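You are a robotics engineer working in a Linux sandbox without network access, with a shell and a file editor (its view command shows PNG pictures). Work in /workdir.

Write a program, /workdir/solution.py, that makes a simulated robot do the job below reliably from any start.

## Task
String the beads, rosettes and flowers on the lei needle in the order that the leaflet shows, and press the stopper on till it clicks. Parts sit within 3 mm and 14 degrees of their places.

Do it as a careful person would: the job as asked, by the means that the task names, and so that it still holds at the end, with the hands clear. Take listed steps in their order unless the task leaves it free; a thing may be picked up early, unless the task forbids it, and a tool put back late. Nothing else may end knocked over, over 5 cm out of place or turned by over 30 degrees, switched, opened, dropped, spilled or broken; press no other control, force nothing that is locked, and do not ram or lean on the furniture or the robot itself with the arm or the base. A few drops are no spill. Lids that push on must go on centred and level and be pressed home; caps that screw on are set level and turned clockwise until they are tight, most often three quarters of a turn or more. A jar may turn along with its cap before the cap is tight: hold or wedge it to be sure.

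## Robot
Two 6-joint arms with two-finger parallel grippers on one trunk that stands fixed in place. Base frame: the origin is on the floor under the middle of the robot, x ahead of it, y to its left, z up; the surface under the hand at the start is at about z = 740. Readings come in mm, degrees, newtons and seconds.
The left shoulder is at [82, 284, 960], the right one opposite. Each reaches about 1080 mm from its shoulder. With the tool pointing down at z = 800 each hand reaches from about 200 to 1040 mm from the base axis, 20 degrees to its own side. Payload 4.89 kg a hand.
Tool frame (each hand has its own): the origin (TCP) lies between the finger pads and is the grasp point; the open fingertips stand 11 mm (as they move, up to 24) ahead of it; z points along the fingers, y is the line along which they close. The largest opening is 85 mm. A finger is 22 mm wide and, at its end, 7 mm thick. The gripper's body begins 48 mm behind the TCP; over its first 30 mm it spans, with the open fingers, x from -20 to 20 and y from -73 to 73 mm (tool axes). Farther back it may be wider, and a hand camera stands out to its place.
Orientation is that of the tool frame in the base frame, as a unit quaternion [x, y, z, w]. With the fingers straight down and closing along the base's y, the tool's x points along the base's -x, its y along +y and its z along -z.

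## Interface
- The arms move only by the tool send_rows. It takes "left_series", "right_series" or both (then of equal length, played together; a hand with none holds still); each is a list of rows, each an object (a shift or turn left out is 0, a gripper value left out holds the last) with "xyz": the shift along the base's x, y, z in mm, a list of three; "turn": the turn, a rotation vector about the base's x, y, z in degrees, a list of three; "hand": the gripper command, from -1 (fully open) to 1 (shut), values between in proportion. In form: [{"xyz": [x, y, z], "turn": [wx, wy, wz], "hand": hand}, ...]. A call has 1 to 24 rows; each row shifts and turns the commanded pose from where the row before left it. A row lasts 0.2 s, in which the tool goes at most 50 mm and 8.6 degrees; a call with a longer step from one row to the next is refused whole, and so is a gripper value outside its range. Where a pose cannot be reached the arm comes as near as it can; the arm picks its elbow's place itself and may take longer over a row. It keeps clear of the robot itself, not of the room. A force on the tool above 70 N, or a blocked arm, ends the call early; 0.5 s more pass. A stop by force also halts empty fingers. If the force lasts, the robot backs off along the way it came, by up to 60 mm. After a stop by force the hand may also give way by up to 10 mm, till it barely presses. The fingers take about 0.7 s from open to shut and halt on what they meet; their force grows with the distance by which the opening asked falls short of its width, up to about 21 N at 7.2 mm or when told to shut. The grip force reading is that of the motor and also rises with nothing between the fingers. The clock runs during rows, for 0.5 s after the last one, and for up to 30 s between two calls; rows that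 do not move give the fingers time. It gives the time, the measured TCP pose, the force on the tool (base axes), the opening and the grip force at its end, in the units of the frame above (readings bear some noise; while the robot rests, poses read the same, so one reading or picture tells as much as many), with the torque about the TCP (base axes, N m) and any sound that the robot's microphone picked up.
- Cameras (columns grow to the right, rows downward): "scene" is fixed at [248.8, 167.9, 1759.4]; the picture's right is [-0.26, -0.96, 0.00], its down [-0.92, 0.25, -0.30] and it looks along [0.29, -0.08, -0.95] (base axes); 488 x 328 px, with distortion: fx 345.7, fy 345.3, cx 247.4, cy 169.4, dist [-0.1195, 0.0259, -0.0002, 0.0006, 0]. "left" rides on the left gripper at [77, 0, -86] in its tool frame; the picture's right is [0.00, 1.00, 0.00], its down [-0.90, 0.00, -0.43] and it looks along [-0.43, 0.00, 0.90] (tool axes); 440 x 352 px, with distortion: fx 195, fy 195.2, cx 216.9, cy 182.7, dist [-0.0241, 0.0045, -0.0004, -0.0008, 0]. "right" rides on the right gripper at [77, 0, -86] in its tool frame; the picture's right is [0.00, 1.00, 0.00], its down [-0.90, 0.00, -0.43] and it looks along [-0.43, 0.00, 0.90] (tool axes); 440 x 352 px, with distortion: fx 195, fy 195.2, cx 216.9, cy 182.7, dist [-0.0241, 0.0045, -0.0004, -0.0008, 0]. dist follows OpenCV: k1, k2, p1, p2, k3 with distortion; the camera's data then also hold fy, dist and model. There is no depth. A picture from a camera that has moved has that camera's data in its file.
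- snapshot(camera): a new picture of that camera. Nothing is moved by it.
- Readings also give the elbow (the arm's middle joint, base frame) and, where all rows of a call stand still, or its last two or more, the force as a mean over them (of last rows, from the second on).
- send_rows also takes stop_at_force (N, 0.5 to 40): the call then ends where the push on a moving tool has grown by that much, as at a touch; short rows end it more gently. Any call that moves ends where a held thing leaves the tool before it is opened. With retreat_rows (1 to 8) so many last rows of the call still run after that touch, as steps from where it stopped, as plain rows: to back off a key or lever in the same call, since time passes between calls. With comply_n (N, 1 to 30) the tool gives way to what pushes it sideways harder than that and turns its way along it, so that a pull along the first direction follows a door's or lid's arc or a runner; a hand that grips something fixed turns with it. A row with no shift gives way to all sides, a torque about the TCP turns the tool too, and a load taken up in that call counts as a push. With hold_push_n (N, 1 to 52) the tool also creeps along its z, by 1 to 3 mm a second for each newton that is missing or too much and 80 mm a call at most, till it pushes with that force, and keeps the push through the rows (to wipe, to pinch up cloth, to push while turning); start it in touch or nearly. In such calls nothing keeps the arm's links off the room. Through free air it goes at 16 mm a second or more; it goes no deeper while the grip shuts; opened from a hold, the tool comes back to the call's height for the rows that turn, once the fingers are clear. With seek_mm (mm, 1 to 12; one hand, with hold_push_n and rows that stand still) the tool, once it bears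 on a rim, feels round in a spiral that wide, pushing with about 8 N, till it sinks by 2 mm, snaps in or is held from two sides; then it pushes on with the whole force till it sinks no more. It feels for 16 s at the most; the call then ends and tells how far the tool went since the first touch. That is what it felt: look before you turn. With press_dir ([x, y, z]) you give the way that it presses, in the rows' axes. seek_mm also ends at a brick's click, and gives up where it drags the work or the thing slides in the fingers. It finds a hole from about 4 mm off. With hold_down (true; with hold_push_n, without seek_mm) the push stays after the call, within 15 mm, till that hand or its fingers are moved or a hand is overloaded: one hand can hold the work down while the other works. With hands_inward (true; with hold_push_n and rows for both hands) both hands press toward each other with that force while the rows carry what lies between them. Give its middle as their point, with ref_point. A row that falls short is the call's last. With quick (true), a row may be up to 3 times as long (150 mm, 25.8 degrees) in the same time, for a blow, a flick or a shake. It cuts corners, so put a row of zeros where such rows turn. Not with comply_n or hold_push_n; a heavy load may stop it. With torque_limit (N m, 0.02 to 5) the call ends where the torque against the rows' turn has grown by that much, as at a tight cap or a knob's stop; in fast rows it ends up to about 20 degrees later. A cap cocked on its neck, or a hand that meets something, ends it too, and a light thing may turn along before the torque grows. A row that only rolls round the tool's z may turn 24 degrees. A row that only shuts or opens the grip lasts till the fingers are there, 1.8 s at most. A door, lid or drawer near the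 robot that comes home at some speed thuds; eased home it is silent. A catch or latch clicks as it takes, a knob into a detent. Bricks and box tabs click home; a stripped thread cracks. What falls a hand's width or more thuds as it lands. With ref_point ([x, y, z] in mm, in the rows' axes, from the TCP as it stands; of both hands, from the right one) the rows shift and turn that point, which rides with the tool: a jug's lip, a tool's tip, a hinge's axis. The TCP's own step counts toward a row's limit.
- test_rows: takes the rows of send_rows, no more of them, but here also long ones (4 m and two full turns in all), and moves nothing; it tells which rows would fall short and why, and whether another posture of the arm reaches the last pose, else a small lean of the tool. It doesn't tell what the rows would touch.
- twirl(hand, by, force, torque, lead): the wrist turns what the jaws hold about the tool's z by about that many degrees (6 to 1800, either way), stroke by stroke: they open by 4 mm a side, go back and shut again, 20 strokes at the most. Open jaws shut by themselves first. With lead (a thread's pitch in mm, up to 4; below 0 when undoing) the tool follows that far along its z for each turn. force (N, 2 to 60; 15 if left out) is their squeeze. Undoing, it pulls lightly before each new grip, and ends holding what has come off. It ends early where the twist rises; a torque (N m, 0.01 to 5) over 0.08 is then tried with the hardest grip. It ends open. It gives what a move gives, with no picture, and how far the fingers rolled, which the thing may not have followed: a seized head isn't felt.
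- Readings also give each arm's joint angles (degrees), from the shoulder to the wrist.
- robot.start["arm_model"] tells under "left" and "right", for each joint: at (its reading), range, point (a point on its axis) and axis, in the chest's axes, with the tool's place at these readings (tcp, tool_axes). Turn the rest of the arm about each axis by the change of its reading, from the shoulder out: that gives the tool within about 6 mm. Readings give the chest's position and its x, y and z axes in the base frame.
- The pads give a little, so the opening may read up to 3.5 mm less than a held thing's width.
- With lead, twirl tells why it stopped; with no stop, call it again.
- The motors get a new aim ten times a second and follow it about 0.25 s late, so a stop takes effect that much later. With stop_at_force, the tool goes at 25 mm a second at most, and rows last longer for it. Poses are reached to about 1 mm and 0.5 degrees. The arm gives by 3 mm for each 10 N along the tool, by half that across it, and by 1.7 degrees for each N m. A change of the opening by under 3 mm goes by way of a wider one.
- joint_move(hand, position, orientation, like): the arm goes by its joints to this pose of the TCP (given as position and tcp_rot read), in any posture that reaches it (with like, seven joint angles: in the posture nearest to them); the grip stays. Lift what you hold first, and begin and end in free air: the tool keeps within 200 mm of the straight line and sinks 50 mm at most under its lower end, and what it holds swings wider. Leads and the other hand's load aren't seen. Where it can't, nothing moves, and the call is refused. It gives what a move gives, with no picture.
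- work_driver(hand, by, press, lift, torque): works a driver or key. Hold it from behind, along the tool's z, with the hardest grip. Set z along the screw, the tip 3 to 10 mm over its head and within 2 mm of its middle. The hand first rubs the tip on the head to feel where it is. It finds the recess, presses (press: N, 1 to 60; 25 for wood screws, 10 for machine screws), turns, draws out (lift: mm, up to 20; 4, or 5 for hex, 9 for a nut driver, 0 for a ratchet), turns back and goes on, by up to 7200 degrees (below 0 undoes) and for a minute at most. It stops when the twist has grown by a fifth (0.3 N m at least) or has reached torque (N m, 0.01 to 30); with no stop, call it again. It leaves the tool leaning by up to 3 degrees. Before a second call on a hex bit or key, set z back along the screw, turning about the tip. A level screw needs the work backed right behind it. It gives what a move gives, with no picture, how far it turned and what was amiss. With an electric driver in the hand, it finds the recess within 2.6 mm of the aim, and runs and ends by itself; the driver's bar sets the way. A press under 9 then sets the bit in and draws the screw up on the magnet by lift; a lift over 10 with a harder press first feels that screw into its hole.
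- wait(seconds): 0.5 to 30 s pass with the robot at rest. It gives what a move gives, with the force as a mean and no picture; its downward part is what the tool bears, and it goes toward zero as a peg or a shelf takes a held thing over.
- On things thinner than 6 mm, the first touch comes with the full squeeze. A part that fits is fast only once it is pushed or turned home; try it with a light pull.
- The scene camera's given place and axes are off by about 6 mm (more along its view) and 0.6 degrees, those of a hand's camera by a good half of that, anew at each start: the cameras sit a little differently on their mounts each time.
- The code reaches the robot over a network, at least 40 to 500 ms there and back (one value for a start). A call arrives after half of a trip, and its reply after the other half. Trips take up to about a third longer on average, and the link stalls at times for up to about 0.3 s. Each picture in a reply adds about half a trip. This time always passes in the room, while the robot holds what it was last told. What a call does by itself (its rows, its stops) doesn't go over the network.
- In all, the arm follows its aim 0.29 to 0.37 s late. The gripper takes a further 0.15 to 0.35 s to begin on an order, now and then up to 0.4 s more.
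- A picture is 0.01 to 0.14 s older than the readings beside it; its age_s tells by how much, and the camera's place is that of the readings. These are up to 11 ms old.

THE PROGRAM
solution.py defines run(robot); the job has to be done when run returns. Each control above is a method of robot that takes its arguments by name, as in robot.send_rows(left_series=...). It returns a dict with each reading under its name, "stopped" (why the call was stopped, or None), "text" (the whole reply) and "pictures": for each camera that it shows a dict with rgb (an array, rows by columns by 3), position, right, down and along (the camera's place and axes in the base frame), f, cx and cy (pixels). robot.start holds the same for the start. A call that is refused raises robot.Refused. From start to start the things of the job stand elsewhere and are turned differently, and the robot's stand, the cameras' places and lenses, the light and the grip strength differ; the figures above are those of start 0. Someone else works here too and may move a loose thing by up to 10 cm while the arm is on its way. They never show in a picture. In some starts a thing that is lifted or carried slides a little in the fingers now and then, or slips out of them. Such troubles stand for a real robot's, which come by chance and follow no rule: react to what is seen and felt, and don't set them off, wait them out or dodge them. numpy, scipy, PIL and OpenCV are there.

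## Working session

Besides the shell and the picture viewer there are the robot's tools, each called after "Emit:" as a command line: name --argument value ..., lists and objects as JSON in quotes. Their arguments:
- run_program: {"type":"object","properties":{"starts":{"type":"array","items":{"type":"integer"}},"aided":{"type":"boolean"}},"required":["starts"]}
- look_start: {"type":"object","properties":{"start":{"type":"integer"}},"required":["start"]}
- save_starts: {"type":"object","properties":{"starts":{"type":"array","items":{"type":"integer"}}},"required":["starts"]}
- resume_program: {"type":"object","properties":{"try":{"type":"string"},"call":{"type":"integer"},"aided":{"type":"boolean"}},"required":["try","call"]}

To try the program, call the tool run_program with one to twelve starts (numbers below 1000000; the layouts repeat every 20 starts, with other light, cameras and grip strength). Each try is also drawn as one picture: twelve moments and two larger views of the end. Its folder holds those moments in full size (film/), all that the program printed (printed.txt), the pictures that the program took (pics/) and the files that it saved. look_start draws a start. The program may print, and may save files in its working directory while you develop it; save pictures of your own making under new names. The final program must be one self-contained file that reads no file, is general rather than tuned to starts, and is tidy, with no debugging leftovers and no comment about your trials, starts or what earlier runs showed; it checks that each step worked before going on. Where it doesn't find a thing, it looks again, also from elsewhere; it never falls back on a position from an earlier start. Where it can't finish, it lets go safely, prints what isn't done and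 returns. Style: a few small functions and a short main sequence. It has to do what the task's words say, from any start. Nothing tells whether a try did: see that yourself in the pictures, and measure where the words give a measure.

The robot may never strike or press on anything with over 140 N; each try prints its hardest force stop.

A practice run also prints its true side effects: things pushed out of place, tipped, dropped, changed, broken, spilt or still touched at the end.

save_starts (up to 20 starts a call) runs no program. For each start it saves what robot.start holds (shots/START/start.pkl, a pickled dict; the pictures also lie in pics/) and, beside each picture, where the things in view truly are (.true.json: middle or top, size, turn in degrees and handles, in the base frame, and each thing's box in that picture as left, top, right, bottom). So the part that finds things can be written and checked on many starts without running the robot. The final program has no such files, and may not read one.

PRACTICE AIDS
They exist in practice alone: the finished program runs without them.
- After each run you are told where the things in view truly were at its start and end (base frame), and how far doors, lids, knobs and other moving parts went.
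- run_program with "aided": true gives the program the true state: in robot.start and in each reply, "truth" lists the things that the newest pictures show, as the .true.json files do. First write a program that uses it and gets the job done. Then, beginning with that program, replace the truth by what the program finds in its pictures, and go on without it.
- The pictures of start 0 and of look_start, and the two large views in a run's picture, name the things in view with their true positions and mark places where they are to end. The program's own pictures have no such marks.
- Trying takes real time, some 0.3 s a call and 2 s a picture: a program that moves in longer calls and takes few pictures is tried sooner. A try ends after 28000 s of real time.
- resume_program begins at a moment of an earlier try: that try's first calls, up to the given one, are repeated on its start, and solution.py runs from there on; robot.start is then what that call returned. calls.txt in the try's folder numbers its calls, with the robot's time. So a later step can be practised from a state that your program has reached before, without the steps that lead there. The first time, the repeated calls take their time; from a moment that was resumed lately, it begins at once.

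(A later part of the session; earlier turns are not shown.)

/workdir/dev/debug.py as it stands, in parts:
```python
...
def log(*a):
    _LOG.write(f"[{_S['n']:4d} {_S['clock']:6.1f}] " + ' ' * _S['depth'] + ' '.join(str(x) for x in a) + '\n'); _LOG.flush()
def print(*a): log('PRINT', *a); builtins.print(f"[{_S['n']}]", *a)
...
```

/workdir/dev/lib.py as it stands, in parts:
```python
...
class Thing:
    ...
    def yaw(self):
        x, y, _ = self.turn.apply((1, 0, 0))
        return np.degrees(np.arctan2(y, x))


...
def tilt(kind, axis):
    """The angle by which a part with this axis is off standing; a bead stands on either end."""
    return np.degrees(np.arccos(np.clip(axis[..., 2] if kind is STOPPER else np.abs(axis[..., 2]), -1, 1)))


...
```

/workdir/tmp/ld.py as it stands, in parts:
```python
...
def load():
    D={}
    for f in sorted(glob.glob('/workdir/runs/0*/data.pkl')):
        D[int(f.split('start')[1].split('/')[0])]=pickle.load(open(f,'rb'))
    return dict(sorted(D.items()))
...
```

Emit:
run_program --starts '[22,36,27,28,32,31,23,39]' --aided true

```text
start 22: the program ran to its end; ended at 1160 s after 599 calls; force stops 0; side effects: none; picture: runs/014_start22/film.png
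truly, at the start (base frame, mm): glass bead middle [906.0, 312.0, 748.0], turned -77.0 degrees; ribbon rosette middle [820.0, 199.0, 762.0], turned -73.0 degrees; lei flower middle [711.0, -266.0, 761.0], turned -60.0 degrees; pearl bead middle [691.0, 5.0, 750.0], turned -18.0 degrees; ribbon rosette middle [820.0, 291.0, 762.0], turned -22.0 degrees; lei flower middle [817.0, -188.0, 761.0], turned -9.0 degrees; glass bead middle [856.0, 86.0, 757.0], turned -83.0 degrees; ribbon rosette middle [720.0, 199.0, 762.0], turned 29.0 degrees; lei flower middle [717.0, -181.0, 761.0], turned 42.0 degrees; pearl bead middle [607.0, 84.0, 747.0], turned -178.0 degrees; ribbon rosette middle [720.0, 291.0, 762.0], turned 80.0 degrees; lei flower middle [811.0, -273.0, 761.0], turned 93.0 degrees; glass bead middle [832.0, 33.0, 750.0], turned -38.0 degrees; needle stopper middle [852.0, -109.0, 761.0], turned 104.0 degrees; strand petal board middle [766.0, -202.0, 751.0], turned -94.0 degrees; lei needle stand middle [760.0, 10.0, 820.0], turned -90.0 degrees
truly, at the end (base frame, mm): ribbon rosette middle [759.0, 9.0, 860.0], turned 42.0 degrees; lei flower middle [760.0, 9.0, 791.0], turned 6.0 degrees; ribbon rosette middle [759.0, 9.0, 835.0], turned -1.0 degrees; lei flower middle [759.0, 9.0, 816.0], turned -48.0 degrees; glass bead middle [759.0, 9.0, 875.0], turned -80.0 degrees; ribbon rosette middle [759.0, 9.0, 811.0], turned -40.0 degrees; lei flower middle [759.0, 9.0, 841.0], turned 88.0 degrees; ribbon rosette middle [759.0, 9.0, 786.0], turned -93.0 degrees; lei flower middle [759.0, 9.0, 865.0], turned 134.0 degrees; needle stopper middle [759.0, 9.0, 895.0], turned 106.0 degrees; strand rosette board middle [769.0, 213.0, 751.0], turned -90.0 degrees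; strand petal board middle [765.0, -202.0, 751.0], turned -94.0 degrees
[542] Trying again: the stopper does not go onto the needle.

start 36: the program ran to its end; ended at 873 s after 544 calls; force stops 0; side effects: none; picture: runs/014_start36/film.png
truly, at the start (base frame, mm): glass bead middle [570.0, 258.0, 747.0], turned -160.0 degrees; ribbon rosette middle [770.0, 249.0, 762.0], turned -73.0 degrees; lei flower middle [670.0, -211.0, 761.0], turned -56.0 degrees; pearl bead middle [826.0, 89.0, 750.0], turned 131.0 degrees; ribbon rosette middle [770.0, 341.0, 762.0], turned -22.0 degrees; lei flower middle [770.0, -126.0, 761.0], turned -5.0 degrees; glass bead middle [615.0, 381.0, 757.0], turned 36.0 degrees; ribbon rosette middle [670.0, 249.0, 762.0], turned 29.0 degrees; lei flower middle [670.0, -126.0, 761.0], turned 46.0 degrees; pearl bead middle [566.0, -177.0, 747.0], turned 156.0 degrees; ribbon rosette middle [670.0, 341.0, 762.0], turned 80.0 degrees; lei flower middle [770.0, -211.0, 761.0], turned 97.0 degrees; glass bead middle [837.0, 276.0, 757.0], turned 149.0 degrees; needle stopper middle [868.0, -91.0, 748.0], turned 54.0 degrees; strand petal board middle [720.0, -143.0, 751.0], turned -90.0 degrees; lei needle stand middle [710.0, 60.0, 820.0], turned -90.0 degrees
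truly, at the end (base frame, mm): ribbon rosette middle [709.0, 61.0, 860.0], turned 45.0 degrees; lei flower middle [709.0, 61.0, 791.0], turned 8.0 degrees; ribbon rosette middle [709.0, 60.0, 835.0], turned 1.0 degrees; lei flower middle [709.0, 61.0, 816.0], turned -50.0 degrees; ribbon rosette middle [709.0, 60.0, 786.0], turned -82.0 degrees; lei flower middle [709.0, 61.0, 841.0], turned 91.0 degrees; ribbon rosette middle [709.0, 60.0, 811.0], turned -43.0 degrees; lei flower middle [709.0, 61.0, 865.0], turned 137.0 degrees; glass bead middle [709.0, 60.0, 875.0], turned 155.0 degrees; needle stopper middle [709.0, 60.0, 895.0], turned 105.0 degrees; strand rosette board middle [719.0, 261.0, 751.0], turned -90.0 degrees; strand petal board middle [720.0, -142.0, 751.0], turned -90.0 degrees; lei needle stand middle [709.0, 60.0, 820.0], turned -90.0 degrees; strand cutting mat middle [719.0, 60.0, 741.0], turned -90.0 degrees

start 27: the program ran to its end; ended at 857 s after 500 calls; force stops 0; side effects: none; picture: runs/014_start27/film.png
truly, at the start (base frame, mm): glass bead middle [869.0, 181.0, 757.0], turned -172.0 degrees; ribbon rosette middle [820.0, 248.0, 762.0], turned -73.0 degrees; lei flower middle [720.0, -211.0, 761.0], turned -56.0 degrees; pearl bead middle [903.0, -101.0, 749.0], turned -176.0 degrees; ribbon rosette middle [820.0, 340.0, 762.0], turned -22.0 degrees; lei flower middle [820.0, -126.0, 761.0], turned -5.0 degrees; glass bead middle [636.0, 373.0, 747.0], turned 118.0 degrees; ribbon rosette middle [720.0, 248.0, 762.0], turned 29.0 degrees; lei flower middle [720.0, -126.0, 761.0], turned 46.0 degrees; pearl bead middle [853.0, 5.0, 750.0], turned -8.0 degrees; ribbon rosette middle [720.0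, 340.0, 762.0], turned 80.0 degrees; lei flower middle [820.0, -211.0, 761.0], turned 97.0 degrees; glass bead middle [878.0, 106.0, 750.0], turned -175.0 degrees; needle stopper middle [635.0, 25.0, 750.0], turned -154.0 degrees; strand rosette board middle [770.0, 263.0, 751.0], turned -90.0 degrees; strand petal board middle [770.0, -143.0, 751.0], turned -90.0 degrees
truly, at the end (base frame, mm): glass bead middle [761.0, 59.0, 875.0], turned -153.0 degrees; ribbon rosette middle [761.0, 59.0, 835.0], turned -1.0 degrees; lei flower middle [761.0, 59.0, 791.0], turned 1.0 degrees; ribbon rosette middle [760.0, 58.0, 786.0], turned -82.0 degrees; lei flower middle [761.0, 59.0, 816.0], turned -43.0 degrees; ribbon rosette middle [761.0, 59.0, 810.0], turned -43.0 degrees; lei flower middle [761.0, 59.0, 841.0], turned 89.0 degrees; ribbon rosette middle [761.0, 59.0, 860.0], turned 45.0 degrees; lei flower middle [760.0, 59.0, 865.0], turned 135.0 degrees; needle stopper middle [760.0, 59.0, 895.0], turned -157.0 degrees; strand rosette board middle [767.0, 264.0, 751.0], turned -90.0 degrees; strand petal board middle [771.0, -144.0, 751.0], turned -90.0 degrees; lei needle stand middle [760.0, 59.0, 820.0], turned -90.0 degrees; strand cutting mat middle [770.0, 59.0, 741.0], turned -90.0 degrees

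start 28: the program ran to its end; ended at 1230 s after 606 calls; force stops 0; side effects: none; picture: runs/014_start28/film.png
truly, at the start (base frame, mm): glass bead middle [777.0, 168.0, 750.0], turned 60.0 degrees; ribbon rosette middle [720.0, 298.0, 762.0], turned -73.0 degrees; lei flower middle [620.0, -161.0, 761.0], turned -56.0 degrees; pearl bead middle [530.0, -200.0, 747.0], turned -85.0 degrees; ribbon rosette middle [720.0, 390.0, 762.0], turned -22.0 degrees; lei flower middle [720.0, -76.0, 761.0], turned -5.0 degrees; glass bead middle [576.0, 132.0, 750.0], turned 112.0 degrees; ribbon rosette middle [620.0, 299.0, 762.0], turned 29.0 degrees; lei flower middle [620.0, -76.0, 761.0], turned 46.0 degrees; pearl bead middle [788.0, -119.0, 757.0], turned 167.0 degrees; ribbon rosette middle [620.0, 391.0, 762.0], turned 80.0 degrees; lei flower middle [720.0, -161.0, 761.0], turned 97.0 degrees; glass bead middle [835.0, 318.0, 748.0], turned 57.0 degrees; needle stopper middle [740.0, 142.0, 753.0], turned 69.0 degrees; strand petal board middle [670.0, -93.0, 751.0], turned -90.0 degrees; strand rosette board middle [670.0, 313.0, 751.0], turned -90.0 degrees
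truly, at the end (base frame, mm): ribbon rosette middle [660.0, 108.0, 835.0], turned -1.0 degrees; lei flower middle [660.0, 108.0, 791.0], turned -1.0 degrees; ribbon rosette middle [660.0, 109.0, 860.0], turned 47.0 degrees; lei flower middle [660.0, 108.0, 816.0], turned -44.0 degrees; glass bead middle [660.0, 109.0, 875.0], turned 113.0 degrees; ribbon rosette middle [660.0, 108.0, 811.0], turned -44.0 degrees; lei flower middle [660.0, 108.0, 841.0], turned 84.0 degrees; ribbon rosette middle [660.0, 108.0, 786.0], turned -75.0 degrees; lei flower middle [660.0, 109.0, 865.0], turned 135.0 degrees; needle stopper middle [660.0, 109.0, 895.0], turned 94.0 degrees; strand rosette board middle [671.0, 314.0, 751.0], turned -90.0 degrees; lei needle stand middle [660.0, 109.0, 820.0], turned -91.0 degrees; strand cutting mat middle [670.0, 110.0, 741.0], turned -90.0 degrees; strand petal board middle [670.0, -93.0, 751.0], turned -90.0 degrees
[337] Trying again: the pearl bead has moved.
[551] Trying again: the stopper does not go onto the needle.

start 32: the program ran to its end; ended at 930 s after 568 calls; force stops 0; side effects: none; picture: runs/014_start32/film.png
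truly, at the start (base frame, mm): glass bead middle [773.0, -3.0, 750.0], turned 174.0 degrees; ribbon rosette middle [720.0, 149.0, 762.0], turned -73.0 degrees; lei flower middle [620.0, -311.0, 761.0], turned -56.0 degrees; pearl bead middle [572.0, -92.0, 750.0], turned -135.0 degrees; ribbon rosette middle [720.0, 241.0, 762.0], turned -22.0 degrees; lei flower middle [720.0, -226.0, 761.0], turned -5.0 degrees; glass bead middle [804.0, 128.0, 749.0], turned -158.0 degrees; ribbon rosette middle [620.0, 149.0, 762.0], turned 29.0 degrees; lei flower middle [620.0, -226.0, 761.0], turned 46.0 degrees; pearl bead middle [787.0, -278.0, 757.0], turned 50.0 degrees; ribbon rosette middle [620.0, 241.0, 762.0], turned 80.0 degrees; lei flower middle [720.0, -311.0, 761.0], turned 97.0 degrees; glass bead middle [719.0, 332.0, 747.0], turned 31.0 degrees; needle stopper middle [784.0, -317.0, 760.0], turned 78.0 degrees; strand rosette board middle [670.0, 163.0, 751.0], turned -90.0 degrees; strand petal board middle [670.0, -243.0, 751.0], turned -90.0 degrees
truly, at the end (base frame, mm): glass bead middle [661.0, -38.0, 875.0], turned -170.0 degrees; ribbon rosette middle [661.0, -39.0, 860.0], turned 44.0 degrees; pearl bead middle [661.0, -39.0, 801.0], turned -60.0 degrees; ribbon rosette middle [661.0, -39.0, 835.0], turned 1.0 degrees; lei flower middle [661.0, -39.0, 816.0], turned -52.0 degrees; glass bead middle [661.0, -39.0, 825.0], turned -113.0 degrees; ribbon rosette middle [661.0, -39.0, 810.0], turned -38.0 degrees; lei flower middle [661.0, -39.0, 841.0], turned 89.0 degrees; pearl bead middle [661.0, -39.0, 850.0], turned 51.0 degrees; ribbon rosette middle [661.0, -39.0, 786.0], turned -87.0 degrees; lei flower middle [661.0, -39.0, 791.0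], turned 169.0 degrees; glass bead middle [661.0, -39.0, 776.0], turned 14.0 degrees; needle stopper middle [661.0, -39.0, 895.0], turned 75.0 degrees; strand petal board middle [670.0, -243.0, 751.0], turned -90.0 degrees; strand rosette board middle [669.0, 164.0, 751.0], turned -90.0 degrees; lei needle stand middle [661.0, -39.0, 820.0], turned -91.0 degrees

start 31: the program did not end by itself; ended at 464 s after 279 calls; force stops 0; side effects: none; picture: runs/014_start31/film.png
truly, at the start (base frame, mm): glass bead middle [845.0, 77.0, 749.0], turned 120.0 degrees; ribbon rosette middle [770.0, 199.0, 762.0], turned -73.0 degrees; lei flower middle [670.0, -261.0, 761.0], turned -56.0 degrees; pearl bead middle [753.0, -359.0, 747.0], turned 52.0 degrees; ribbon rosette middle [770.0, 291.0, 762.0], turned -22.0 degrees; lei flower middle [770.0, -176.0, 761.0], turned -5.0 degrees; glass bead middle [798.0, 68.0, 750.0], turned 164.0 degrees; ribbon rosette middle [670.0, 199.0, 762.0], turned 29.0 degrees; lei flower middle [670.0, -176.0, 761.0], turned 46.0 degrees; pearl bead middle [819.0, 12.0, 750.0], turned 126.0 degrees; ribbon rosette middle [670.0, 291.0, 762.0], turned 80.0 degrees; lei flower middle [770.0, -261.0, 761.0], turned 97.0 degrees; glass bead middle [559.0, 77.0, 747.0], turned 103.0 degrees; needle stopper middle [561.0, -43.0, 750.0], turned 36.0 degrees; strand petal board middle [720.0, -193.0, 751.0], turned -90.0 degrees; strand rosette board middle [720.0, 213.0, 751.0], turned -90.0 degrees
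truly, at the end (base frame, mm): glass bead middle [704.0, -5.0, 776.0], turned -76.0 degrees; ribbon rosette middle [770.0, 199.0, 762.0], turned -73.0 degrees; lei flower middle [670.0, -261.0, 761.0], turned -56.0 degrees; pearl bead middle [753.0, -359.0, 747.0], turned 52.0 degrees; ribbon rosette middle [770.0, 291.0, 762.0], turned -22.0 degrees; lei flower middle [770.0, -176.0, 761.0], turned -5.0 degrees; glass bead middle [792.0, 55.0, 750.0], turned 165.0 degrees; ribbon rosette middle [670.0, 199.0, 762.0], turned 29.0 degrees; lei flower middle [670.0, -176.0, 761.0], turned 46.0 degrees; pearl bead middle [814.0, -1.0, 750.0], turned 127.0 degrees; ribbon rosette middle [689.0, 58.0, 752.0], turned 130.0 degrees; lei flower middle [770.0, -261.0, 761.0], turned 97.0 degrees; glass bead middle [559.0, 77.0, 747.0], turned 103.0 degrees; needle stopper middle [561.0, -43.0, 750.0], turned 36.0 degrees; strand rosette board middle [720.0, 213.0, 751.0], turned -90.0 degrees; strand petal board middle [720.0, -193.0, 751.0], turned -90.0 degrees
[129] Trying again: the rosette does not show on the needle.
[164] Trying again: the rosette has slipped out of the fingers.
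[191] Trying again: the fingers have no room at the rosette.
[217] Trying again: the fingers have no room at the rosette.
[243] Trying again: the fingers have no room at the rosette.
[269] Trying again: the fingers have no room at the rosette.

start 23: the program did not end by itself; ended at 718 s after 375 calls; force stops 0; side effects: none; picture: runs/014_start23/film.png
truly, at the start (base frame, mm): glass bead middle [420.0, 345.0, 747.0], turned 105.0 degrees; ribbon rosette middle [620.0, 298.0, 762.0], turned -73.0 degrees; lei flower middle [520.0, -161.0, 761.0], turned -56.0 degrees; pearl bead middle [610.0, -246.0, 747.0], turned 65.0 degrees; ribbon rosette middle [620.0, 390.0, 762.0], turned -22.0 degrees; lei flower middle [620.0, -76.0, 761.0], turned -5.0 degrees; glass bead middle [483.0, 114.0, 750.0], turned -92.0 degrees; ribbon rosette middle [520.0, 299.0, 762.0], turned 29.0 degrees; lei flower middle [520.0, -76.0, 761.0], turned 46.0 degrees; pearl bead middle [417.0, -151.0, 748.0], turned -79.0 degrees; ribbon rosette middle [520.0, 391.0, 762.0], turned 80.0 degrees; lei flower middle [620.0, -161.0, 761.0], turned 97.0 degrees; glass bead middle [451.0, 168.0, 750.0], turned -33.0 degrees; needle stopper middle [422.0, 206.0, 750.0], turned 13.0 degrees; strand petal board middle [570.0, -93.0, 751.0], turned -90.0 degrees; strand rosette board middle [570.0, 313.0, 751.0], turned -90.0 degrees
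truly, at the end (base frame, mm): ribbon rosette middle [620.0, 299.0, 762.0], turned -73.0 degrees; lei flower middle [520.0, -160.0, 761.0], turned -56.0 degrees; pearl bead middle [560.0, 110.0, 801.0], turned 81.0 degrees; ribbon rosette middle [620.0, 391.0, 762.0], turned -22.0 degrees; lei flower middle [560.0, 111.0, 816.0], turned -41.0 degrees; glass bead middle [483.0, 114.0, 750.0], turned -92.0 degrees; ribbon rosette middle [560.0, 110.0, 811.0], turned -41.0 degrees; lei flower middle [520.0, -75.0, 761.0], turned 46.0 degrees; pearl bead middle [417.0, -151.0, 748.0], turned -79.0 degrees; ribbon rosette middle [560.0, 109.0, 786.0], turned -90.0 degrees; lei flower middle [560.0, 109.0, 791.0], turned 179.0 degrees; glass bead middle [451.0, 168.0, 750.0], turned -33.0 degrees; needle stopper middle [422.0, 206.0, 750.0], turned 13.0 degrees; strand rosette board middle [570.0, 313.0, 751.0], turned -90.0 degrees; strand petal board middle [570.0, -93.0, 751.0], turned -90.0 degrees; lei needle stand middle [560.0, 110.0, 820.0], turned -90.0 degrees
[233] Trying again: the fingers met something beside the glass bead.
[263] Trying again: the fingers met something beside the glass bead.
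[296] Trying again: the fingers met something beside the glass bead.
[326] Trying again: the fingers met something beside the glass bead.
[358] Trying again: the fingers met something beside the glass bead.

start 39: the program ran to its end; ended at 883 s after 546 calls; force stops 0; side effects: none; picture: runs/014_start39/film.png
truly, at the start (base frame, mm): glass bead middle [664.0, 316.0, 757.0], turned -30.0 degrees; ribbon rosette middle [820.0, 198.0, 762.0], turned -73.0 degrees; lei flower middle [720.0, -260.0, 761.0], turned -56.0 degrees; pearl bead middle [662.0, -197.0, 757.0], turned -149.0 degrees; ribbon rosette middle [820.0, 290.0, 762.0], turned -22.0 degrees; lei flower middle [820.0, -175.0, 761.0], turned -5.0 degrees; glass bead middle [824.0, 101.0, 757.0], turned -31.0 degrees; ribbon rosette middle [720.0, 198.0, 762.0], turned 29.0 degrees; lei flower middle [720.0, -175.0, 761.0], turned 46.0 degrees; pearl bead middle [891.0, -39.0, 750.0], turned -31.0 degrees; ribbon rosette middle [720.0, 290.0, 762.0], turned 80.0 degrees; lei flower middle [820.0, -260.0, 761.0], turned 97.0 degrees; glass bead middle [621.0, 138.0, 748.0], turned 139.0 degrees; needle stopper middle [831.0, -126.0, 760.0], turned -19.0 degrees; strand petal board middle [770.0, -193.0, 751.0], turned -90.0 degrees; strand rosette board middle [770.0, 213.0, 751.0], turned -90.0 degrees
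truly, at the end (base frame, mm): ribbon rosette middle [760.0, 11.0, 860.0], turned 45.0 degrees; lei flower middle [761.0, 11.0, 865.0], turned -48.0 degrees; ribbon rosette middle [761.0, 10.0, 810.0], turned -39.0 degrees; lei flower middle [760.0, 10.0, 816.0], turned -43.0 degrees; glass bead middle [761.0, 11.0, 875.0], turned -59.0 degrees; ribbon rosette middle [760.0, 10.0, 835.0], turned -1.0 degrees; lei flower middle [760.0, 10.0, 841.0], turned 89.0 degrees; ribbon rosette middle [761.0, 10.0, 786.0], turned -89.0 degrees; lei flower middle [761.0, 10.0, 791.0], turned 179.0 degrees; needle stopper middle [761.0, 10.0, 895.0], turned -20.0 degrees; strand rosette board middle [770.0, 213.0, 751.0], turned -90.0 degrees; strand petal board middle [770.0, -193.0, 751.0], turned -90.0 degrees
```

```bash
cd /workdir; for s in 31 23; do ls -l --time-style=full-iso runs/014_start$s/ | awk '{print $5,$7,$9}'; tail -5 runs/014_start$s/printed.txt | cut -c1-300; tail -6 runs/014_start$s/log.txt | cut -c1-200; tail -3 runs/014_start$s/calls.txt; done; grep cpu runs/014_start*/log.txt
```

```text
  
5844 00:00:00.000000000 calls.txt
4096 22:03:45.711602032 film
1605008 00:00:00.000000000 film.png
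28810 22:00:54.163609736 log.txt
12288 22:03:15.867603372 pics
369 22:00:49.815609931 printed.txt
49724 21:48:31.464717113 solution.py
[164] Trying again: the rosette has slipped out of the fingers.
[191] Trying again: the fingers have no room at the rosette.
[217] Trying again: the fingers have no room at the rosette.
[243] Trying again: the fingers have no room at the rosette.
[269] Trying again: the fingers have no room at the rosette.
[ 269  451.5]  =inspect pics[114, 115, 116] <rosette [689.63  57.67 751.7 ] ax[0. 0. 1.] yaw-14 s[0.98 1.   0.88]> TRUE err[ 0.63 -0.33 -0.3 ] yaw130.0 tilt159
[ 269  451.5]  pick  left <rosette [689.63  57.67 751.7 ] ax[0. 0. 1.] yaw-14 s[0.98 1.   0.88]>
[ 269  451.5] PRINT Trying again: the fingers have no room at the rosette.
[ 269  451.5] clear_hands 
[ 270  454.0]     > l 5  [625.   95.4 837.9] F [ 0.1  0.2 -0.4] w 84.5 0.1 
[ 271  456.6]     > l 9  [571.8 400.7 968.9] F [-0.1 -0.1  0.2] w 84.5 0.1 
277 461.7 s snapshot
278 463.6 s send_rows
279 463.9 s snapshot
  
7938 00:00:00.000000000 calls.txt
4096 22:10:40.535583403 film
1494576 00:00:00.000000000 film.png
37606 22:09:27.499586683 log.txt
12288 22:08:17.295589836 pics
345 22:07:00.935593265 printed.txt
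49724 21:48:31.383843614 solution.py
[233] Trying again: the fingers met something beside the glass bead.
[263] Trying again: the fingers met something beside the glass bead.
[296] Trying again: the fingers met something beside the glass bead.
[326] Trying again: the fingers met something beside the glass bead.
[358] Trying again: the fingers met something beside the glass bead.
[ 358  681.4]      > l 6 {'stop_at_force': 4} [451.  168.9 773.3] F [-0.5  0.1  1. ] w 30.1 0.0 STOP stopped in row 6 (left hand): the force on the tool changed 
[ 358  681.4] PRINT Trying again: the fingers met something beside the glass bead.
[ 358  681.4] clear_hands 
[ 359  683.6]     > l 5  [451.1 168.6 805. ] F [ 0.8 -0.2 -0.2] w 30.1 0.1 
[ 360  686.5]     > l 8  [455.5 399.4 967.8] F [-0.6 -0.5  0.5] w 29.8 0.1 
[ 375  705.4] take_stock  [pics[132, 134, 136, 138, 140],pics[133, 135, 137, 139, 141]]
373 705.4 s send_rows
374 707.3 s snapshot
375 717.6 s snapshot
runs/014_start22/log.txt:[ 599 1159.6] cpu 83.015365421
runs/014_start27/log.txt:[ 500  856.6] cpu 74.74905185200001
runs/014_start28/log.txt:[ 606 1230.1] cpu 103.559466778
runs/014_start32/log.txt:[ 568  929.8] cpu 73.12275628
runs/014_start36/log.txt:[ 544  873.3] cpu 69.285965099
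runs/014_start39/log.txt:[ 546  883.3] cpu 65.885932422
```

```bash
free -m; cat /sys/fs/cgroup/memory.max /sys/fs/cgroup/memory.peak /sys/fs/cgroup/memory.events 2>/dev/null; dmesg 2>/dev/null | tail -5; nproc; df -h /workdir | tail -1; du -sh /workdir/runs
```

```text
               total        used        free      shared  buff/cache   available
Mem:            3987         361        3472          13         382        3625
Swap:              0           0           0
2
/dev/vda        252G  3.2G   78G   4% /
1.8G	/workdir/runs
```

```bash
cd /workdir && python3 - <<'E'
import pickle,re,numpy as np
for run in ['013_start34','013_start36','014_start22','014_start27','014_start28','014_start32','014_start36','014_start39']:
    P=pickle.load(open(f'runs/{run}/pics.pkl','rb'))['pics']
    # yaw history of each seat
    out=[]
    for z,name in ((786,'rosette'),(791,'flower'),(810.5,'rosette'),(816,'flower')):
        h=[]
        for p in P:
            T=p.get('truth') or []
            c=[t for t in T if name in t['name'] and 'board' not in t['name'] and abs(t['centre'][2]-z)<1.6 ]
            if c and (not h or abs(h[-1][1]-c[0]['yaw'])>1.5): h.append((p['id'],c[0]['yaw']))
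        out.append(name[0]+' '+' '.join(f'{i}:{y:.0f}' for i,y in h))
    print(run,' | '.join(out))
E
grep -A28 "thread  left -90" runs/014_start28/log.txt | head -26 | cut -c1-190
```

```text
013_start34 r 35:-86 | f 43:0 | r 59:-45 | f 67:-47
013_start36 r 35:-90 | f 43:3 68:0 | r 60:-42 | f 68:-46
014_start22 r 46:-93 | f 54:7 | r 70:-40 | f 78:-48
014_start27 r 39:-84 48:-82 | f 48:0 | r 64:-44 | f 72:-44
014_start28 r 35:-75 | f 43:0 | r 59:-44 | f 67:-43
014_start32 r 35:-86 | f 43:170 | r 59:-39 90:-37 | f 68:-51
014_start36 r 35:-83 | f 43:-1 51:6 67:8 | r 59:-45 75:-43 | f 67:-51
014_start39 r 46:-89 | f 54:177 78:179 | r 70:-40 | f 78:-44 110:-42
[  74  139.5] thread  left -90
[  74  139.5]  set_on_needle  left -90
[  74  139.5]   find_needle  left -89.91510464112193
[  75  145.4]       > l 24  [591.3 101.  929.5] F [0.3 0.4 0.3] w 41.5 34.7 
[  76  147.1]       > l 3  [616.8  86.3 929.2] F [-0.2  0.7  0.3] w 41.5 34.9 
[  78  150.5]       > l 9  [706.2  86.  930.1] F [ 0.   0.2 -0.7] w 41.5 34.2 
[  79  150.5]    fit pics[32, 33] <needle stand [660.59 111.06 751.  ] ax[0. 0. 1.] yaw0 s[0.75 0.75]> d [ 1.5  -1.21  0.  ] TRUE err[  0.59   1.06 -69.  ] yaw-90.0 tilt0
[  79  150.5]    =needle_line [660.34 111.06 751.  ]
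[  79  150.5]   =find_needle [660.34 111.06 751.  ]
[  80  154.0]      > l 7  [660.6 111.2 926.5] F [-1.2 -0.4  0.3] w 41.5 34.6 
[  80  154.0]   follow_held left
[  81  154.0]    fit pics[34] <rosette [661.32 113.9  909.79] ax[0.01 0.   1.  ] yaw-95 s[0.86]> d [0.72 2.76 0.  ] TRUE err[0.32 1.9  1.79] yaw-89.0 tilt1
[  81  154.0]   =held <rosette [ 2.7   0.73 16.71] ax[ 0.    0.01 -1.  ] yaw-175 s0.0>
[  82  156.5]      > l 4 {'stop_at_force': 3.5} [659.8 108.6 919.7] F [ 0.2 -0.1 -1.5] w 41.5 35.0 
[  83  159.8]      > l 11 {'stop_at_force': 3.5} [660.6 109.1 909.8] F [-0.8  0.4 -0.2] w 41.5 34.7 
[  84  163.0]     > l 11 {'stop_at_force': 6} [660.7 107.8 859.8] F [-0.3  1.6  1.1] w 41.5 34.3 
[  85  164.9]     > l 2  [660.8 107.6 859.8] F [-0.1 -0.1  0.4] w 53.6 0.0 
[  86  166.9]     > l 5  [660.4 107.9 932.5] F [0.3 0.4 0.4] w 53.6 0.1 
[  86  166.9]  lies_on_top  left rosette
[  87  168.3]      > l 2  [661.3 111.2 938.9] F [ 0.  -0.5  0.1] w 53.6 0.0 
[  88  168.3]  =lies_on_top True
[  88  168.3] fetch  purple flower
[  89  172.4]     > l 12  [559.3 400.8 968.7] F [ 0.8 -0.2 -0.3] w 53.6 0.2 
[  89  172.4]  inspect  right <purple flower [ 621.09 -160.73  760.  ] ax[0. 0. 1.] yaw0 s0.15>
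[  90  175.4]      > r 9  [ 693.7 -160.1  803.4] F [ 0.1 -0.5 -0.7] w 85.2 0.0 
[  92  177.7]      > r 3  [ 642.9 -234.2  802.5] F [ 0.5  0.2 -0.9] w 85.2 0.1 
```

```bash
cd /workdir && cat > tmp/yaw.py <<'E'
import pickle,re,numpy as np,sys,glob,os
def wrap(a,p): return (a+p/2)%p-p/2
for run in sys.argv[1:]:
    if not os.path.exists(f'{run}/pics.pkl'): continue
    P=pickle.load(open(f'{run}/pics.pkl','rb'))['pics']; L=open(f'{run}/log.txt').read()
    out=[]
    for blk in L.split('] thread  ')[1:]:
        want=float(blk.split()[1])
        m=re.findall(r'fit pics\[(\d+)\] <(rosette|\w+ flower) .*?yaw(-?\d+) s.*?yaw(-?[\d.]+) tilt(\d+)',blk.split('lies_on_top')[0])
        if not m or '=lies_on_top True' not in blk.split('fetch')[0]: continue
        i,name,fy,ty,tl=m[-1]; per=180 if name=='rosette' else 90; key='rosette' if per==180 else 'flower'
        T=[t for t in P[int(i)+1]['truth'] if key in t['name'] and 'board' not in t['name'] and t['centre'][2]>780]
        if not T: continue
        t=max(T,key=lambda t:t['centre'][2])
        F=re.findall(r"\{'stop_at_force': 6\}.*?F \[(.*?)\]",blk)[0]
        f=np.array(F.split(),float)
        e=wrap(float(ty)-float(fy),per)
        out.append(f"{key[0]}{t['centre'][2]:.0f} fit{e:+.0f} rel{wrap(t['yaw']-want-e,per):+.0f} F{np.hypot(f[0],f[1]):.1f}")
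    print(run[-7:],' | '.join(out))
E
python3 tmp/yaw.py runs/013_start3? runs/014_start*
```

```text
start34 r786 fit+0 rel+4 F0.5 | f791 fit+0 rel+0 F0.4 | r811 fit+2 rel-2 F0.8 | f816 fit+0 rel-2 F1.3 | r835 fit-2 rel-1 F0.0 | f841 fit+0 rel+1 F0.9 | r860 fit+0 rel+0 F0.9 | f866 fit-1 rel-3 F0.5
start36 r786 fit+0 rel+0 F0.1 | f791 fit+0 rel+3 F0.5 | r811 fit+2 rel+1 F0.5 | f816 fit+0 rel-1 F0.9 | r835 fit-2 rel-1 F0.6 | f841 fit-1 rel+0 F0.7 | r860 fit-2 rel+2 F0.1 | f866 fit-1 rel+0 F1.1
start22 r786 fit-3 rel+0 F1.0 | f791 fit-1 rel+8 F0.3 | r811 fit+2 rel+3 F0.3 | f816 fit-1 rel-2 F1.0 | r835 fit-1 rel+0 F1.0 | f841 fit+0 rel-1 F1.4 | r860 fit-3 rel+0 F0.6 | f866 fit-1 rel+1 F1.7
start27 r786 fit+0 rel+6 F0.4 | f791 fit+0 rel+0 F1.8 | r811 fit+1 rel+0 F0.8 | f816 fit-1 rel+2 F1.2 | r835 fit-1 rel+0 F0.1 | f841 fit+0 rel-1 F1.1 | r860 fit-1 rel+1 F0.8 | f866 fit+1 rel+0 F1.0
start28 r786 fit+6 rel+9 F1.6 | f791 fit+0 rel+0 F0.4 | r811 fit+5 rel-4 F1.5 | f816 fit+0 rel+2 F1.0 | r836 fit-1 rel+1 F0.3 | f841 fit+0 rel-6 F3.7 | r860 fit+2 rel-1 F1.4 | f866 fit-1 rel+0 F0.5
start32 r786 fit+1 rel+3 F0.2 | f791 fit+0 rel-10 F2.1 | r811 fit+2 rel+4 F2.6 | f816 fit-2 rel-4 F2.7 | r836 fit+1 rel+1 F0.4 | f841 fit+0 rel-1 F0.2 | r860 fit+0 rel+0 F1.2 | f866 fit+0 rel+1 F0.9
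start36 r786 fit+0 rel+7 F0.5 | f791 fit+1 rel-2 F2.7 | r811 fit+2 rel-2 F3.0 | f816 fit+1 rel-7 F1.2 | r835 fit-4 rel+5 F1.6 | f841 fit+0 rel+0 F1.8 | r860 fit-1 rel+0 F0.2 | f866 fit+1 rel+0 F1.4
start39 r786 fit+1 rel+0 F0.3 | f791 fit+0 rel-3 F0.9 | r811 fit+1 rel+4 F1.3 | f816 fit+0 rel+1 F0.7 | r835 fit+1 rel-2 F0.9 | f841 fit+0 rel-2 F0.3 | r860 fit-1 rel+1 F1.3 | f866 fit-1 rel-2 F1.7
```

```bash
cd /workdir && cat > tmp/slide.py <<'E'
import re,numpy as np,sys
np.set_printoptions(precision=1,suppress=True)
E=[];Fe=[]
for run in sys.argv[1:]:
    L=open(f'{run}/log.txt').read()
    for blk in L.split('] thread  ')[1:]:
        m=re.findall(r'follow_held.*\n.*fit pics\[(\d+)\] <([a-z ]+) \[.*?s\[(.*?)\]> d \[(.*?)\] TRUE err\[(.*?)\] yaw(-?[\d.]+) tilt(\d+)',blk.split('lies_on_top')[0])
        if not m: continue
        i,name,sc,d,e,y,tl=m[0]; d=np.array(d.split(),float); e=np.array(e.split(),float); pe=e-d
        E.append(pe);Fe.append(e)
        if np.abs(pe[:2]).max()>1.9 or abs(pe[2])>2.4 or 4<int(tl)<176 or len(m)>1: print(run[-7:],i,name,'prior err',pe,'fit err',e,'tilt',tl,'pokes',len(m),'s',sc)
print(len(E),np.std(E,0),np.std(Fe,0))
E
python3 tmp/slide.py runs/013_start3? runs/014_start*; echo; grep -B24 -m1 "PRINT" runs/014_start31/log.txt | cut -c1-200
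```

```text
start34 82 rosette prior err [ 0.5 -0.1  2.4] fit err [-0.8 -0.6  2.4] tilt 2 pokes 1 s 0.9
start34 152 stopper prior err [ 0.  -0.2  0.3] fit err [-2.   0.1  0.3] tilt 0 pokes 2 s 0.53
start36 50 pearl bead prior err [ 0.9  0.5 -1.5] fit err [ 2.6 -0.7 -1.5] tilt 0 pokes 2 s 0.55
start22 61 pearl bead prior err [-2.  -0.2 -1.2] fit err [ 0.5  0.8 -1.2] tilt 3 pokes 1 s 0.55
start22 125 purple flower prior err [ 0.8 -0.1 -4. ] fit err [ 3.6 -0.9 -4. ] tilt 2 pokes 3 s 0.73
start22 135 glass bead prior err [-1.4 -0.2 -0.8] fit err [-0.5  0.2 -0.8] tilt 7 pokes 1 s 0.84
start22 143 stopper prior err [ 0.1  0.1 -0.1] fit err [-0.5 -0.5 -0.1] tilt 8 pokes 8 s 0.56
start27 46 purple flower prior err [-0.2 -0.  -1. ] fit err [ 0.8  0.4 -1. ] tilt 1 pokes 2 s 0.72
start28 152 stopper prior err [ 0.1  0.  -0.3] fit err [-0.4  0.9 -0.3] tilt 0 pokes 8 s 0.61
start31 43 rosette prior err [-0.6  1.5 -4.2] fit err [ 0.2 -4.5 -4.2] tilt 1 pokes 2 s 0.96
start32 66 blue flower prior err [-0.8  0.1  0. ] fit err [-0.8  0.1  0. ] tilt 2 pokes 2 s 0.84
start32 97 rosette prior err [-0.1 -0.6  2.5] fit err [-1.3 -0.3  2.5] tilt 1 pokes 4 s 0.79
start32 148 stopper prior err [-1.4  0.3  1.2] fit err [-2.4  0.   1.2] tilt 0 pokes 3 s 0.49
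start36 137 stopper prior err [-0.7  0.4  0.1] fit err [-0.9  1.4  0.1] tilt 3 pokes 6 s 0.5
start39 141 stopper prior err [-0.1 -0.4  0.5] fit err [-0.7 -0.8  0.5] tilt 1 pokes 8 s 0.56
121 [0.7 0.5 1.1] [1.  0.9 1.1]

[ 112  193.4]    =needle_line [710.54   9.07 751.15]
[ 112  193.4]   =find_needle [710.54   9.07 751.15]
[ 113  196.5]      > l 7  [709.5   8.  929.5] F [ 0.3 -0.5  0.7] w 41.8 36.2 
[ 113  196.5]   follow_held left
[ 114  196.5]    fit pics[43] <rosette [710.19   1.5  911.84] ax[0. 0. 1.] yaw-82 s[0.96]> d [ 0.74 -5.96  0.  ] TRUE err[ 0.19 -4.5  -4.16] yaw-90.0 tilt1
[ 114  196.5]   =held <rosette [-6.5   0.75 17.66] ax[ 0. -0. -1.] yaw172 s0.0>
[ 115  198.6]      > l 5 {'stop_at_force': 3.5} [710.2  13.6 921.2] F [-0.6 -0.1  0.6] w 41.8 36.5 
[ 116  199.9]      > l 2  [711.3  16.  921.1] F [ 0.7 -0.4  0.8] w 41.8 35.8 
[ 117  201.2]      > l 2  [710.6  15.5 920.1] F [-0.1  0.  -0.1] w 41.8 36.4 
[ 118  204.1]      > l 11 {'stop_at_force': 3.5} [710.2  15.7 912.3] F [-0.3  0.1  0.8] w 41.8 36.3 STOP stopped in row 11 (left hand): the force on the tool changed
[ 119  205.5]      > l 3  [710.4  15.7 921.2] F [ 0.  -0.4 -0.1] w 41.8 36.1 
[ 119  205.5]   follow_held left
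[ 120  205.5]    fit pics[44] <rosette [709.9    9.2  903.55] ax[0. 0. 1.] yaw-103 s[0.95]> d [-0.2   0.06  0.  ] TRUE err[-0.1  -4.8  -4.45] yaw-98.0 tilt1
[ 120  205.5]   =held <rosette [-6.47  0.54 17.66] ax[ 0.  0. -1.] yaw-176 s0.0>
[ 121  207.3]      > l 3 {'stop_at_force': 3.5} [710.3  15.6 919.6] F [ 0.  -0.1 -0.1] w 41.8 35.6 
[ 122  208.6]      > l 2  [709.3  15.2 921.3] F [-0.2 -0.2 -0.1] w 41.8 36.3 
[ 123  209.8]      > l 2  [709.3  15.4 921.3] F [ 0.2  0.3 -0.2] w 41.8 36.4 
[ 124  212.9]      > l 11 {'stop_at_force': 3.5} [709.   15.7 912.3] F [ 0.4 -0.2  2.5] w 41.8 36.5 
[ 125  214.2]     > l 12 {'stop_at_force': 6} [709.   15.6 912.4] F [-0.2  0.3  2.1] w 41.8 36.6 STOP stopped in row 3 (left hand): the force on the tool changed 
[ 126  216.0]     > l 2  [708.8  14.3 912.2] F [-0.2  0.   0.7] w 54.2 0.0 
[ 127  217.4]     > l 3  [709.4  14.4 934.3] F [ 0.5 -0.1 -0.6] w 54.2 0.0 
[ 127  217.4]  lies_on_top  left rosette
[ 128  218.7]      > l 2  [710.7   8.2 939.3] F [-1.   0.1 -0.5] w 54.2 0.2 
[ 129  218.7]  =lies_on_top False
[ 129  218.7] PRINT Trying again: the rosette does not show on the needle.
```

```bash
cd /workdir && cat > tmp/ndl.py <<'E'
import re,numpy as np,sys
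np.set_printoptions(precision=1,suppress=True,linewidth=200)
for run in sys.argv[1:]:
    L=open(f'{run}/log.txt').read(); out=[]
    for blk in L.split('] thread  ')[1:]:
        m=re.findall(r'<needle stand \[(.*?)\].*?\n.*=needle_line \[(.*?)\]',blk.split('lies_on_top')[0])
        if not m: continue
        d,n=[np.array(x.split(),float)[:2] for x in m[0]]
        if not out: d0=np.round(d,-1)
        out.append(f"{blk[0]}{d[0]-d0[0]:+.1f},{d[1]-d0[1]:+.1f}/{n[0]-d[0]:+.1f},{n[1]-d[1]:+.1f}")
    print(run[-2:],' '.join(out[:3]),'...',' '.join(out[-7:]))
E
python3 tmp/ndl.py runs/013_start3[46] runs/014_start*;  grep -A200 "thread  right 0" runs/014_start39/log.txt | tail -75 | grep -E "STOP|fit|needle_line|11 \{|heard" | cut -c1-175
```

```text
34 l-0.8,-0.2/+0.5,-0.2 l-1.0,-0.8/+0.2,+0.0 r+0.2,-0.0/+0.1,-0.3 ... l-0.8,-0.5/+0.3,+0.1 r-0.2,-0.2/+0.5,+0.1 r-0.4,-0.5/+0.4,+0.6 l-1.0,-0.1/+0.4,-0.2 r+0.4,-0.4/-0.0,+0.1 l-0.3,+0.2/+0.0,-0.6 r+0.7,-0.1/+0.1,-0.2
36 l+1.0,-0.5/+0.2,+0.1 l+1.0,-0.4/+0.1,-0.1 r+0.1,+0.9/-0.1,-0.2 ... l+0.8,-0.4/+0.2,+0.0 l+1.1,-0.3/+0.2,-0.1 r-0.1,+0.6/+0.2,+0.2 r+0.4,+1.0/-0.6,-0.1 l+1.5,-0.9/+0.2,+0.2 r+0.1,+0.9/+0.1,-0.2 l+1.1,-0.6/+0.4,-0.2
22 l-1.1,+0.4/-0.0,-0.2 l-1.4,+0.6/+0.0,+0.0 r+0.4,-0.1/+0.0,-0.4 ... r+0.2,-0.4/-0.1,-0.3 l-1.4,-0.1/-0.7,-0.1 l-2.0,-0.3/+0.2,-0.7 r+0.2,-1.0/-0.1,-0.3 l-1.6,-0.4/-0.2,-0.2 r-0.4,-1.6/-2.2,-1.5 r-0.4,-1.4/-0.1,-0.2
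23 l-0.2,+1.2/+0.1,-0.2 l-0.3,+1.2/+0.2,+0.1 r-1.4,+0.5/+0.0,-0.1 ... l-0.2,+1.2/+0.1,-0.2 l-0.3,+1.2/+0.2,+0.1 r-1.4,+0.5/+0.0,-0.1 r-1.1,+0.5/+0.3,+0.0 l+0.0,+1.1/+0.2,+0.3 r-1.0,+0.5/+0.0,-0.4
27 l-1.3,+0.4/+0.3,+0.1 l-1.1,+0.2/+0.3,+0.2 r+0.2,-0.7/+0.1,-0.0 ... l-1.8,-0.1/+0.1,+0.0 r+0.1,-1.4/+0.2,+0.3 r-0.4,-1.4/+0.5,+0.0 l-1.6,-0.6/+0.3,+0.0 r-0.5,-1.6/+0.8,+0.0 l-1.4,-0.6/+0.0,+0.0 l-1.5,-0.0/+0.1,-0.5
28 l+0.5,+1.2/+0.0,-0.2 l+0.6,+1.1/-0.2,+0.0 r-0.7,-0.3/+0.1,-0.0 ... r-1.7,-0.6/+0.5,-0.1 r-1.9,-1.0/+0.9,-0.4 l-0.7,+0.3/-0.1,-0.2 r-1.7,-1.4/+0.2,+0.4 l+0.1,+0.3/-0.5,+0.1 l+0.0,+0.7/-2.5,+2.3 l+0.1,-0.2/-0.4,-0.0
31 l+0.5,-0.8/+0.0,-0.2 l+0.6,-1.0/-0.1,+0.1 ... l+0.5,-0.8/+0.0,-0.2 l+0.6,-1.0/-0.1,+0.1
32 l-0.2,+0.8/+0.7,+0.0 l+0.1,+0.8/+0.6,+0.1 r-1.3,+0.6/+0.5,-0.3 ... l-0.1,+1.0/+0.5,+0.2 r-1.5,+0.6/+0.5,+0.2 r-1.5,+0.6/+0.3,+0.1 l-0.3,+1.4/+0.8,+0.2 r-1.7,+0.5/+0.6,+0.0 r-1.3,+1.0/+0.4,+0.0 r-1.6,+1.2/+0.5,-0.2
36 l+0.8,-0.6/+0.2,-0.0 l+0.7,-0.5/+0.1,-0.4 r-0.1,+0.8/-0.1,-0.6 ... l+0.5,-0.6/+0.1,+0.0 r-0.3,+0.8/-0.2,+0.0 r-0.6,+0.8/-0.4,+0.4 l+0.0,-0.8/+0.5,+0.1 r-0.8,+1.4/-0.0,-0.6 l+0.5,-0.2/+0.1,-0.3 r-0.4,+0.7/-2.2,+2.1
39 l-0.3,+1.3/-0.2,+0.1 l+0.0,+1.3/+0.1,+0.2 r+0.1,-0.1/+0.2,+0.2 ... l-0.3,+1.1/+0.1,+0.2 r-0.1,-0.5/+0.2,+0.2 r-0.0,-0.3/+0.1,+0.0 l-0.5,+0.7/+0.3,+0.0 r+0.4,-0.3/-0.2,-0.4 l+0.4,+0.8/-0.3,+0.2 r+0.2,-0.4/+2.1,+1.4
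[ 490  797.1]      > r 11 {'stop_at_force': 3.5} [764.6  10.6 925.7] F [-0.2  0.1  0.8] w 15.8 24.2 STOP stopped in row 7 (right hand): the force on the tool changed
[ 492  799.0]    fit pics[142] <stopper [762.22  10.42 915.62] ax[-0.   -0.01  1.  ] yaw-0 s[0.55]> d [ 0.02 -0.28  0.  ] TRUE err[-0.78 -0.58  0.62] yaw-18.0 tilt1
[ 498  809.0]      > r 11 {'stop_at_force': 3.5} [764.   12.2 925.8] F [-0.2  0.4  1. ] w 15.8 24.1 STOP stopped in row 7 (right hand): the force on the tool changed
[ 500  810.7]    fit pics[143] <stopper [762.46  10.62 914.93] ax[-0. -0.  1.] yaw-0 s[0.52]> d [-0.08  0.05  0.  ] TRUE err[-0.54 -0.38  0.93] yaw-18.0 tilt1
[ 503  816.6]      > r 11 {'stop_at_force': 3.5} [765.1  11.9 925.8] F [0.5 0.1 0.6] w 15.8 23.4 STOP stopped in row 7 (right hand): the force on the tool changed
[ 505  818.2]    fit pics[144] <stopper [763.23  11.8  916.33] ax[-0. -0.  1.] yaw-0 s[0.55]> d [-0.33  0.48  0.  ] TRUE err[-1.77 -0.2   0.33] yaw-18.0 tilt1
[ 511  828.1]      > r 11 {'stop_at_force': 3.5} [763.   11.5 925.9] F [-1.   0.9  0.7] w 15.8 23.4 STOP stopped in row 6 (right hand): the force on the tool changed
[ 513  829.7]    fit pics[145] <stopper [761.22  10.53 915.03] ax[-0.   -0.01  1.  ] yaw-0 s[0.53]> d [ 0.15 -0.24  0.  ] TRUE err[-0.78 -0.47  0.03] yaw-19.0 tilt1
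[ 519  839.5]      > r 11 {'stop_at_force': 3.5} [764.   13.1 926. ] F [0.  0.8 0.1] w 15.8 23.8 STOP stopped in row 6 (right hand): the force on the tool changed
[ 521  841.4]    fit pics[146] <stopper [761.58  12.7  915.93] ax[-0.   -0.01  1.  ] yaw-0 s[0.54]> d [ 0.26 -0.02  0.  ] TRUE err[-1.42 -0.3   0.93] yaw-18.0 tilt1
[ 527  851.4]      > r 11 {'stop_at_force': 3.5} [764.1  10.2 925.9] F [-0.5  0.  -0.3] w 15.8 23.8 STOP stopped in row 7 (right hand): the force on the tool changed
[ 529  852.9]    fit pics[147] <stopper [762.75  10.96 914.82] ax[-0.01 -0.    1.  ] yaw-0 s[0.56]> d [-0.48  0.04  0.  ] TRUE err[-1.25 -0.04  0.82] yaw-18.0 tilt0
[ 535  862.6]      > r 11 {'stop_at_force': 3.5} [767.2  10.9 926.1] F [ 0.7 -0.5  0.4] w 15.8 23.5 STOP stopped in row 6 (right hand): the force on the tool changed
[ 537  864.1]    fit pics[148] <stopper [765.39  11.25 915.91] ax[-0.01 -0.    1.  ] yaw-0 s[0.59]> d [-0.1  -0.12  0.  ] TRUE err[-1.61 -0.75  0.91] yaw-19.0 tilt0
[ 539  869.5]      > r 11 {'stop_at_force': 3.5} [761.4  11.  919.8] F [-1.1 -3.   0.8] w 15.8 24.2 
[ 540  873.5]     > r 16 {'stop_at_force': 20} [761.4  11.  915. ] F [-2.4 -2.3  9.8] w 15.8 23.8  heard: snap
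```

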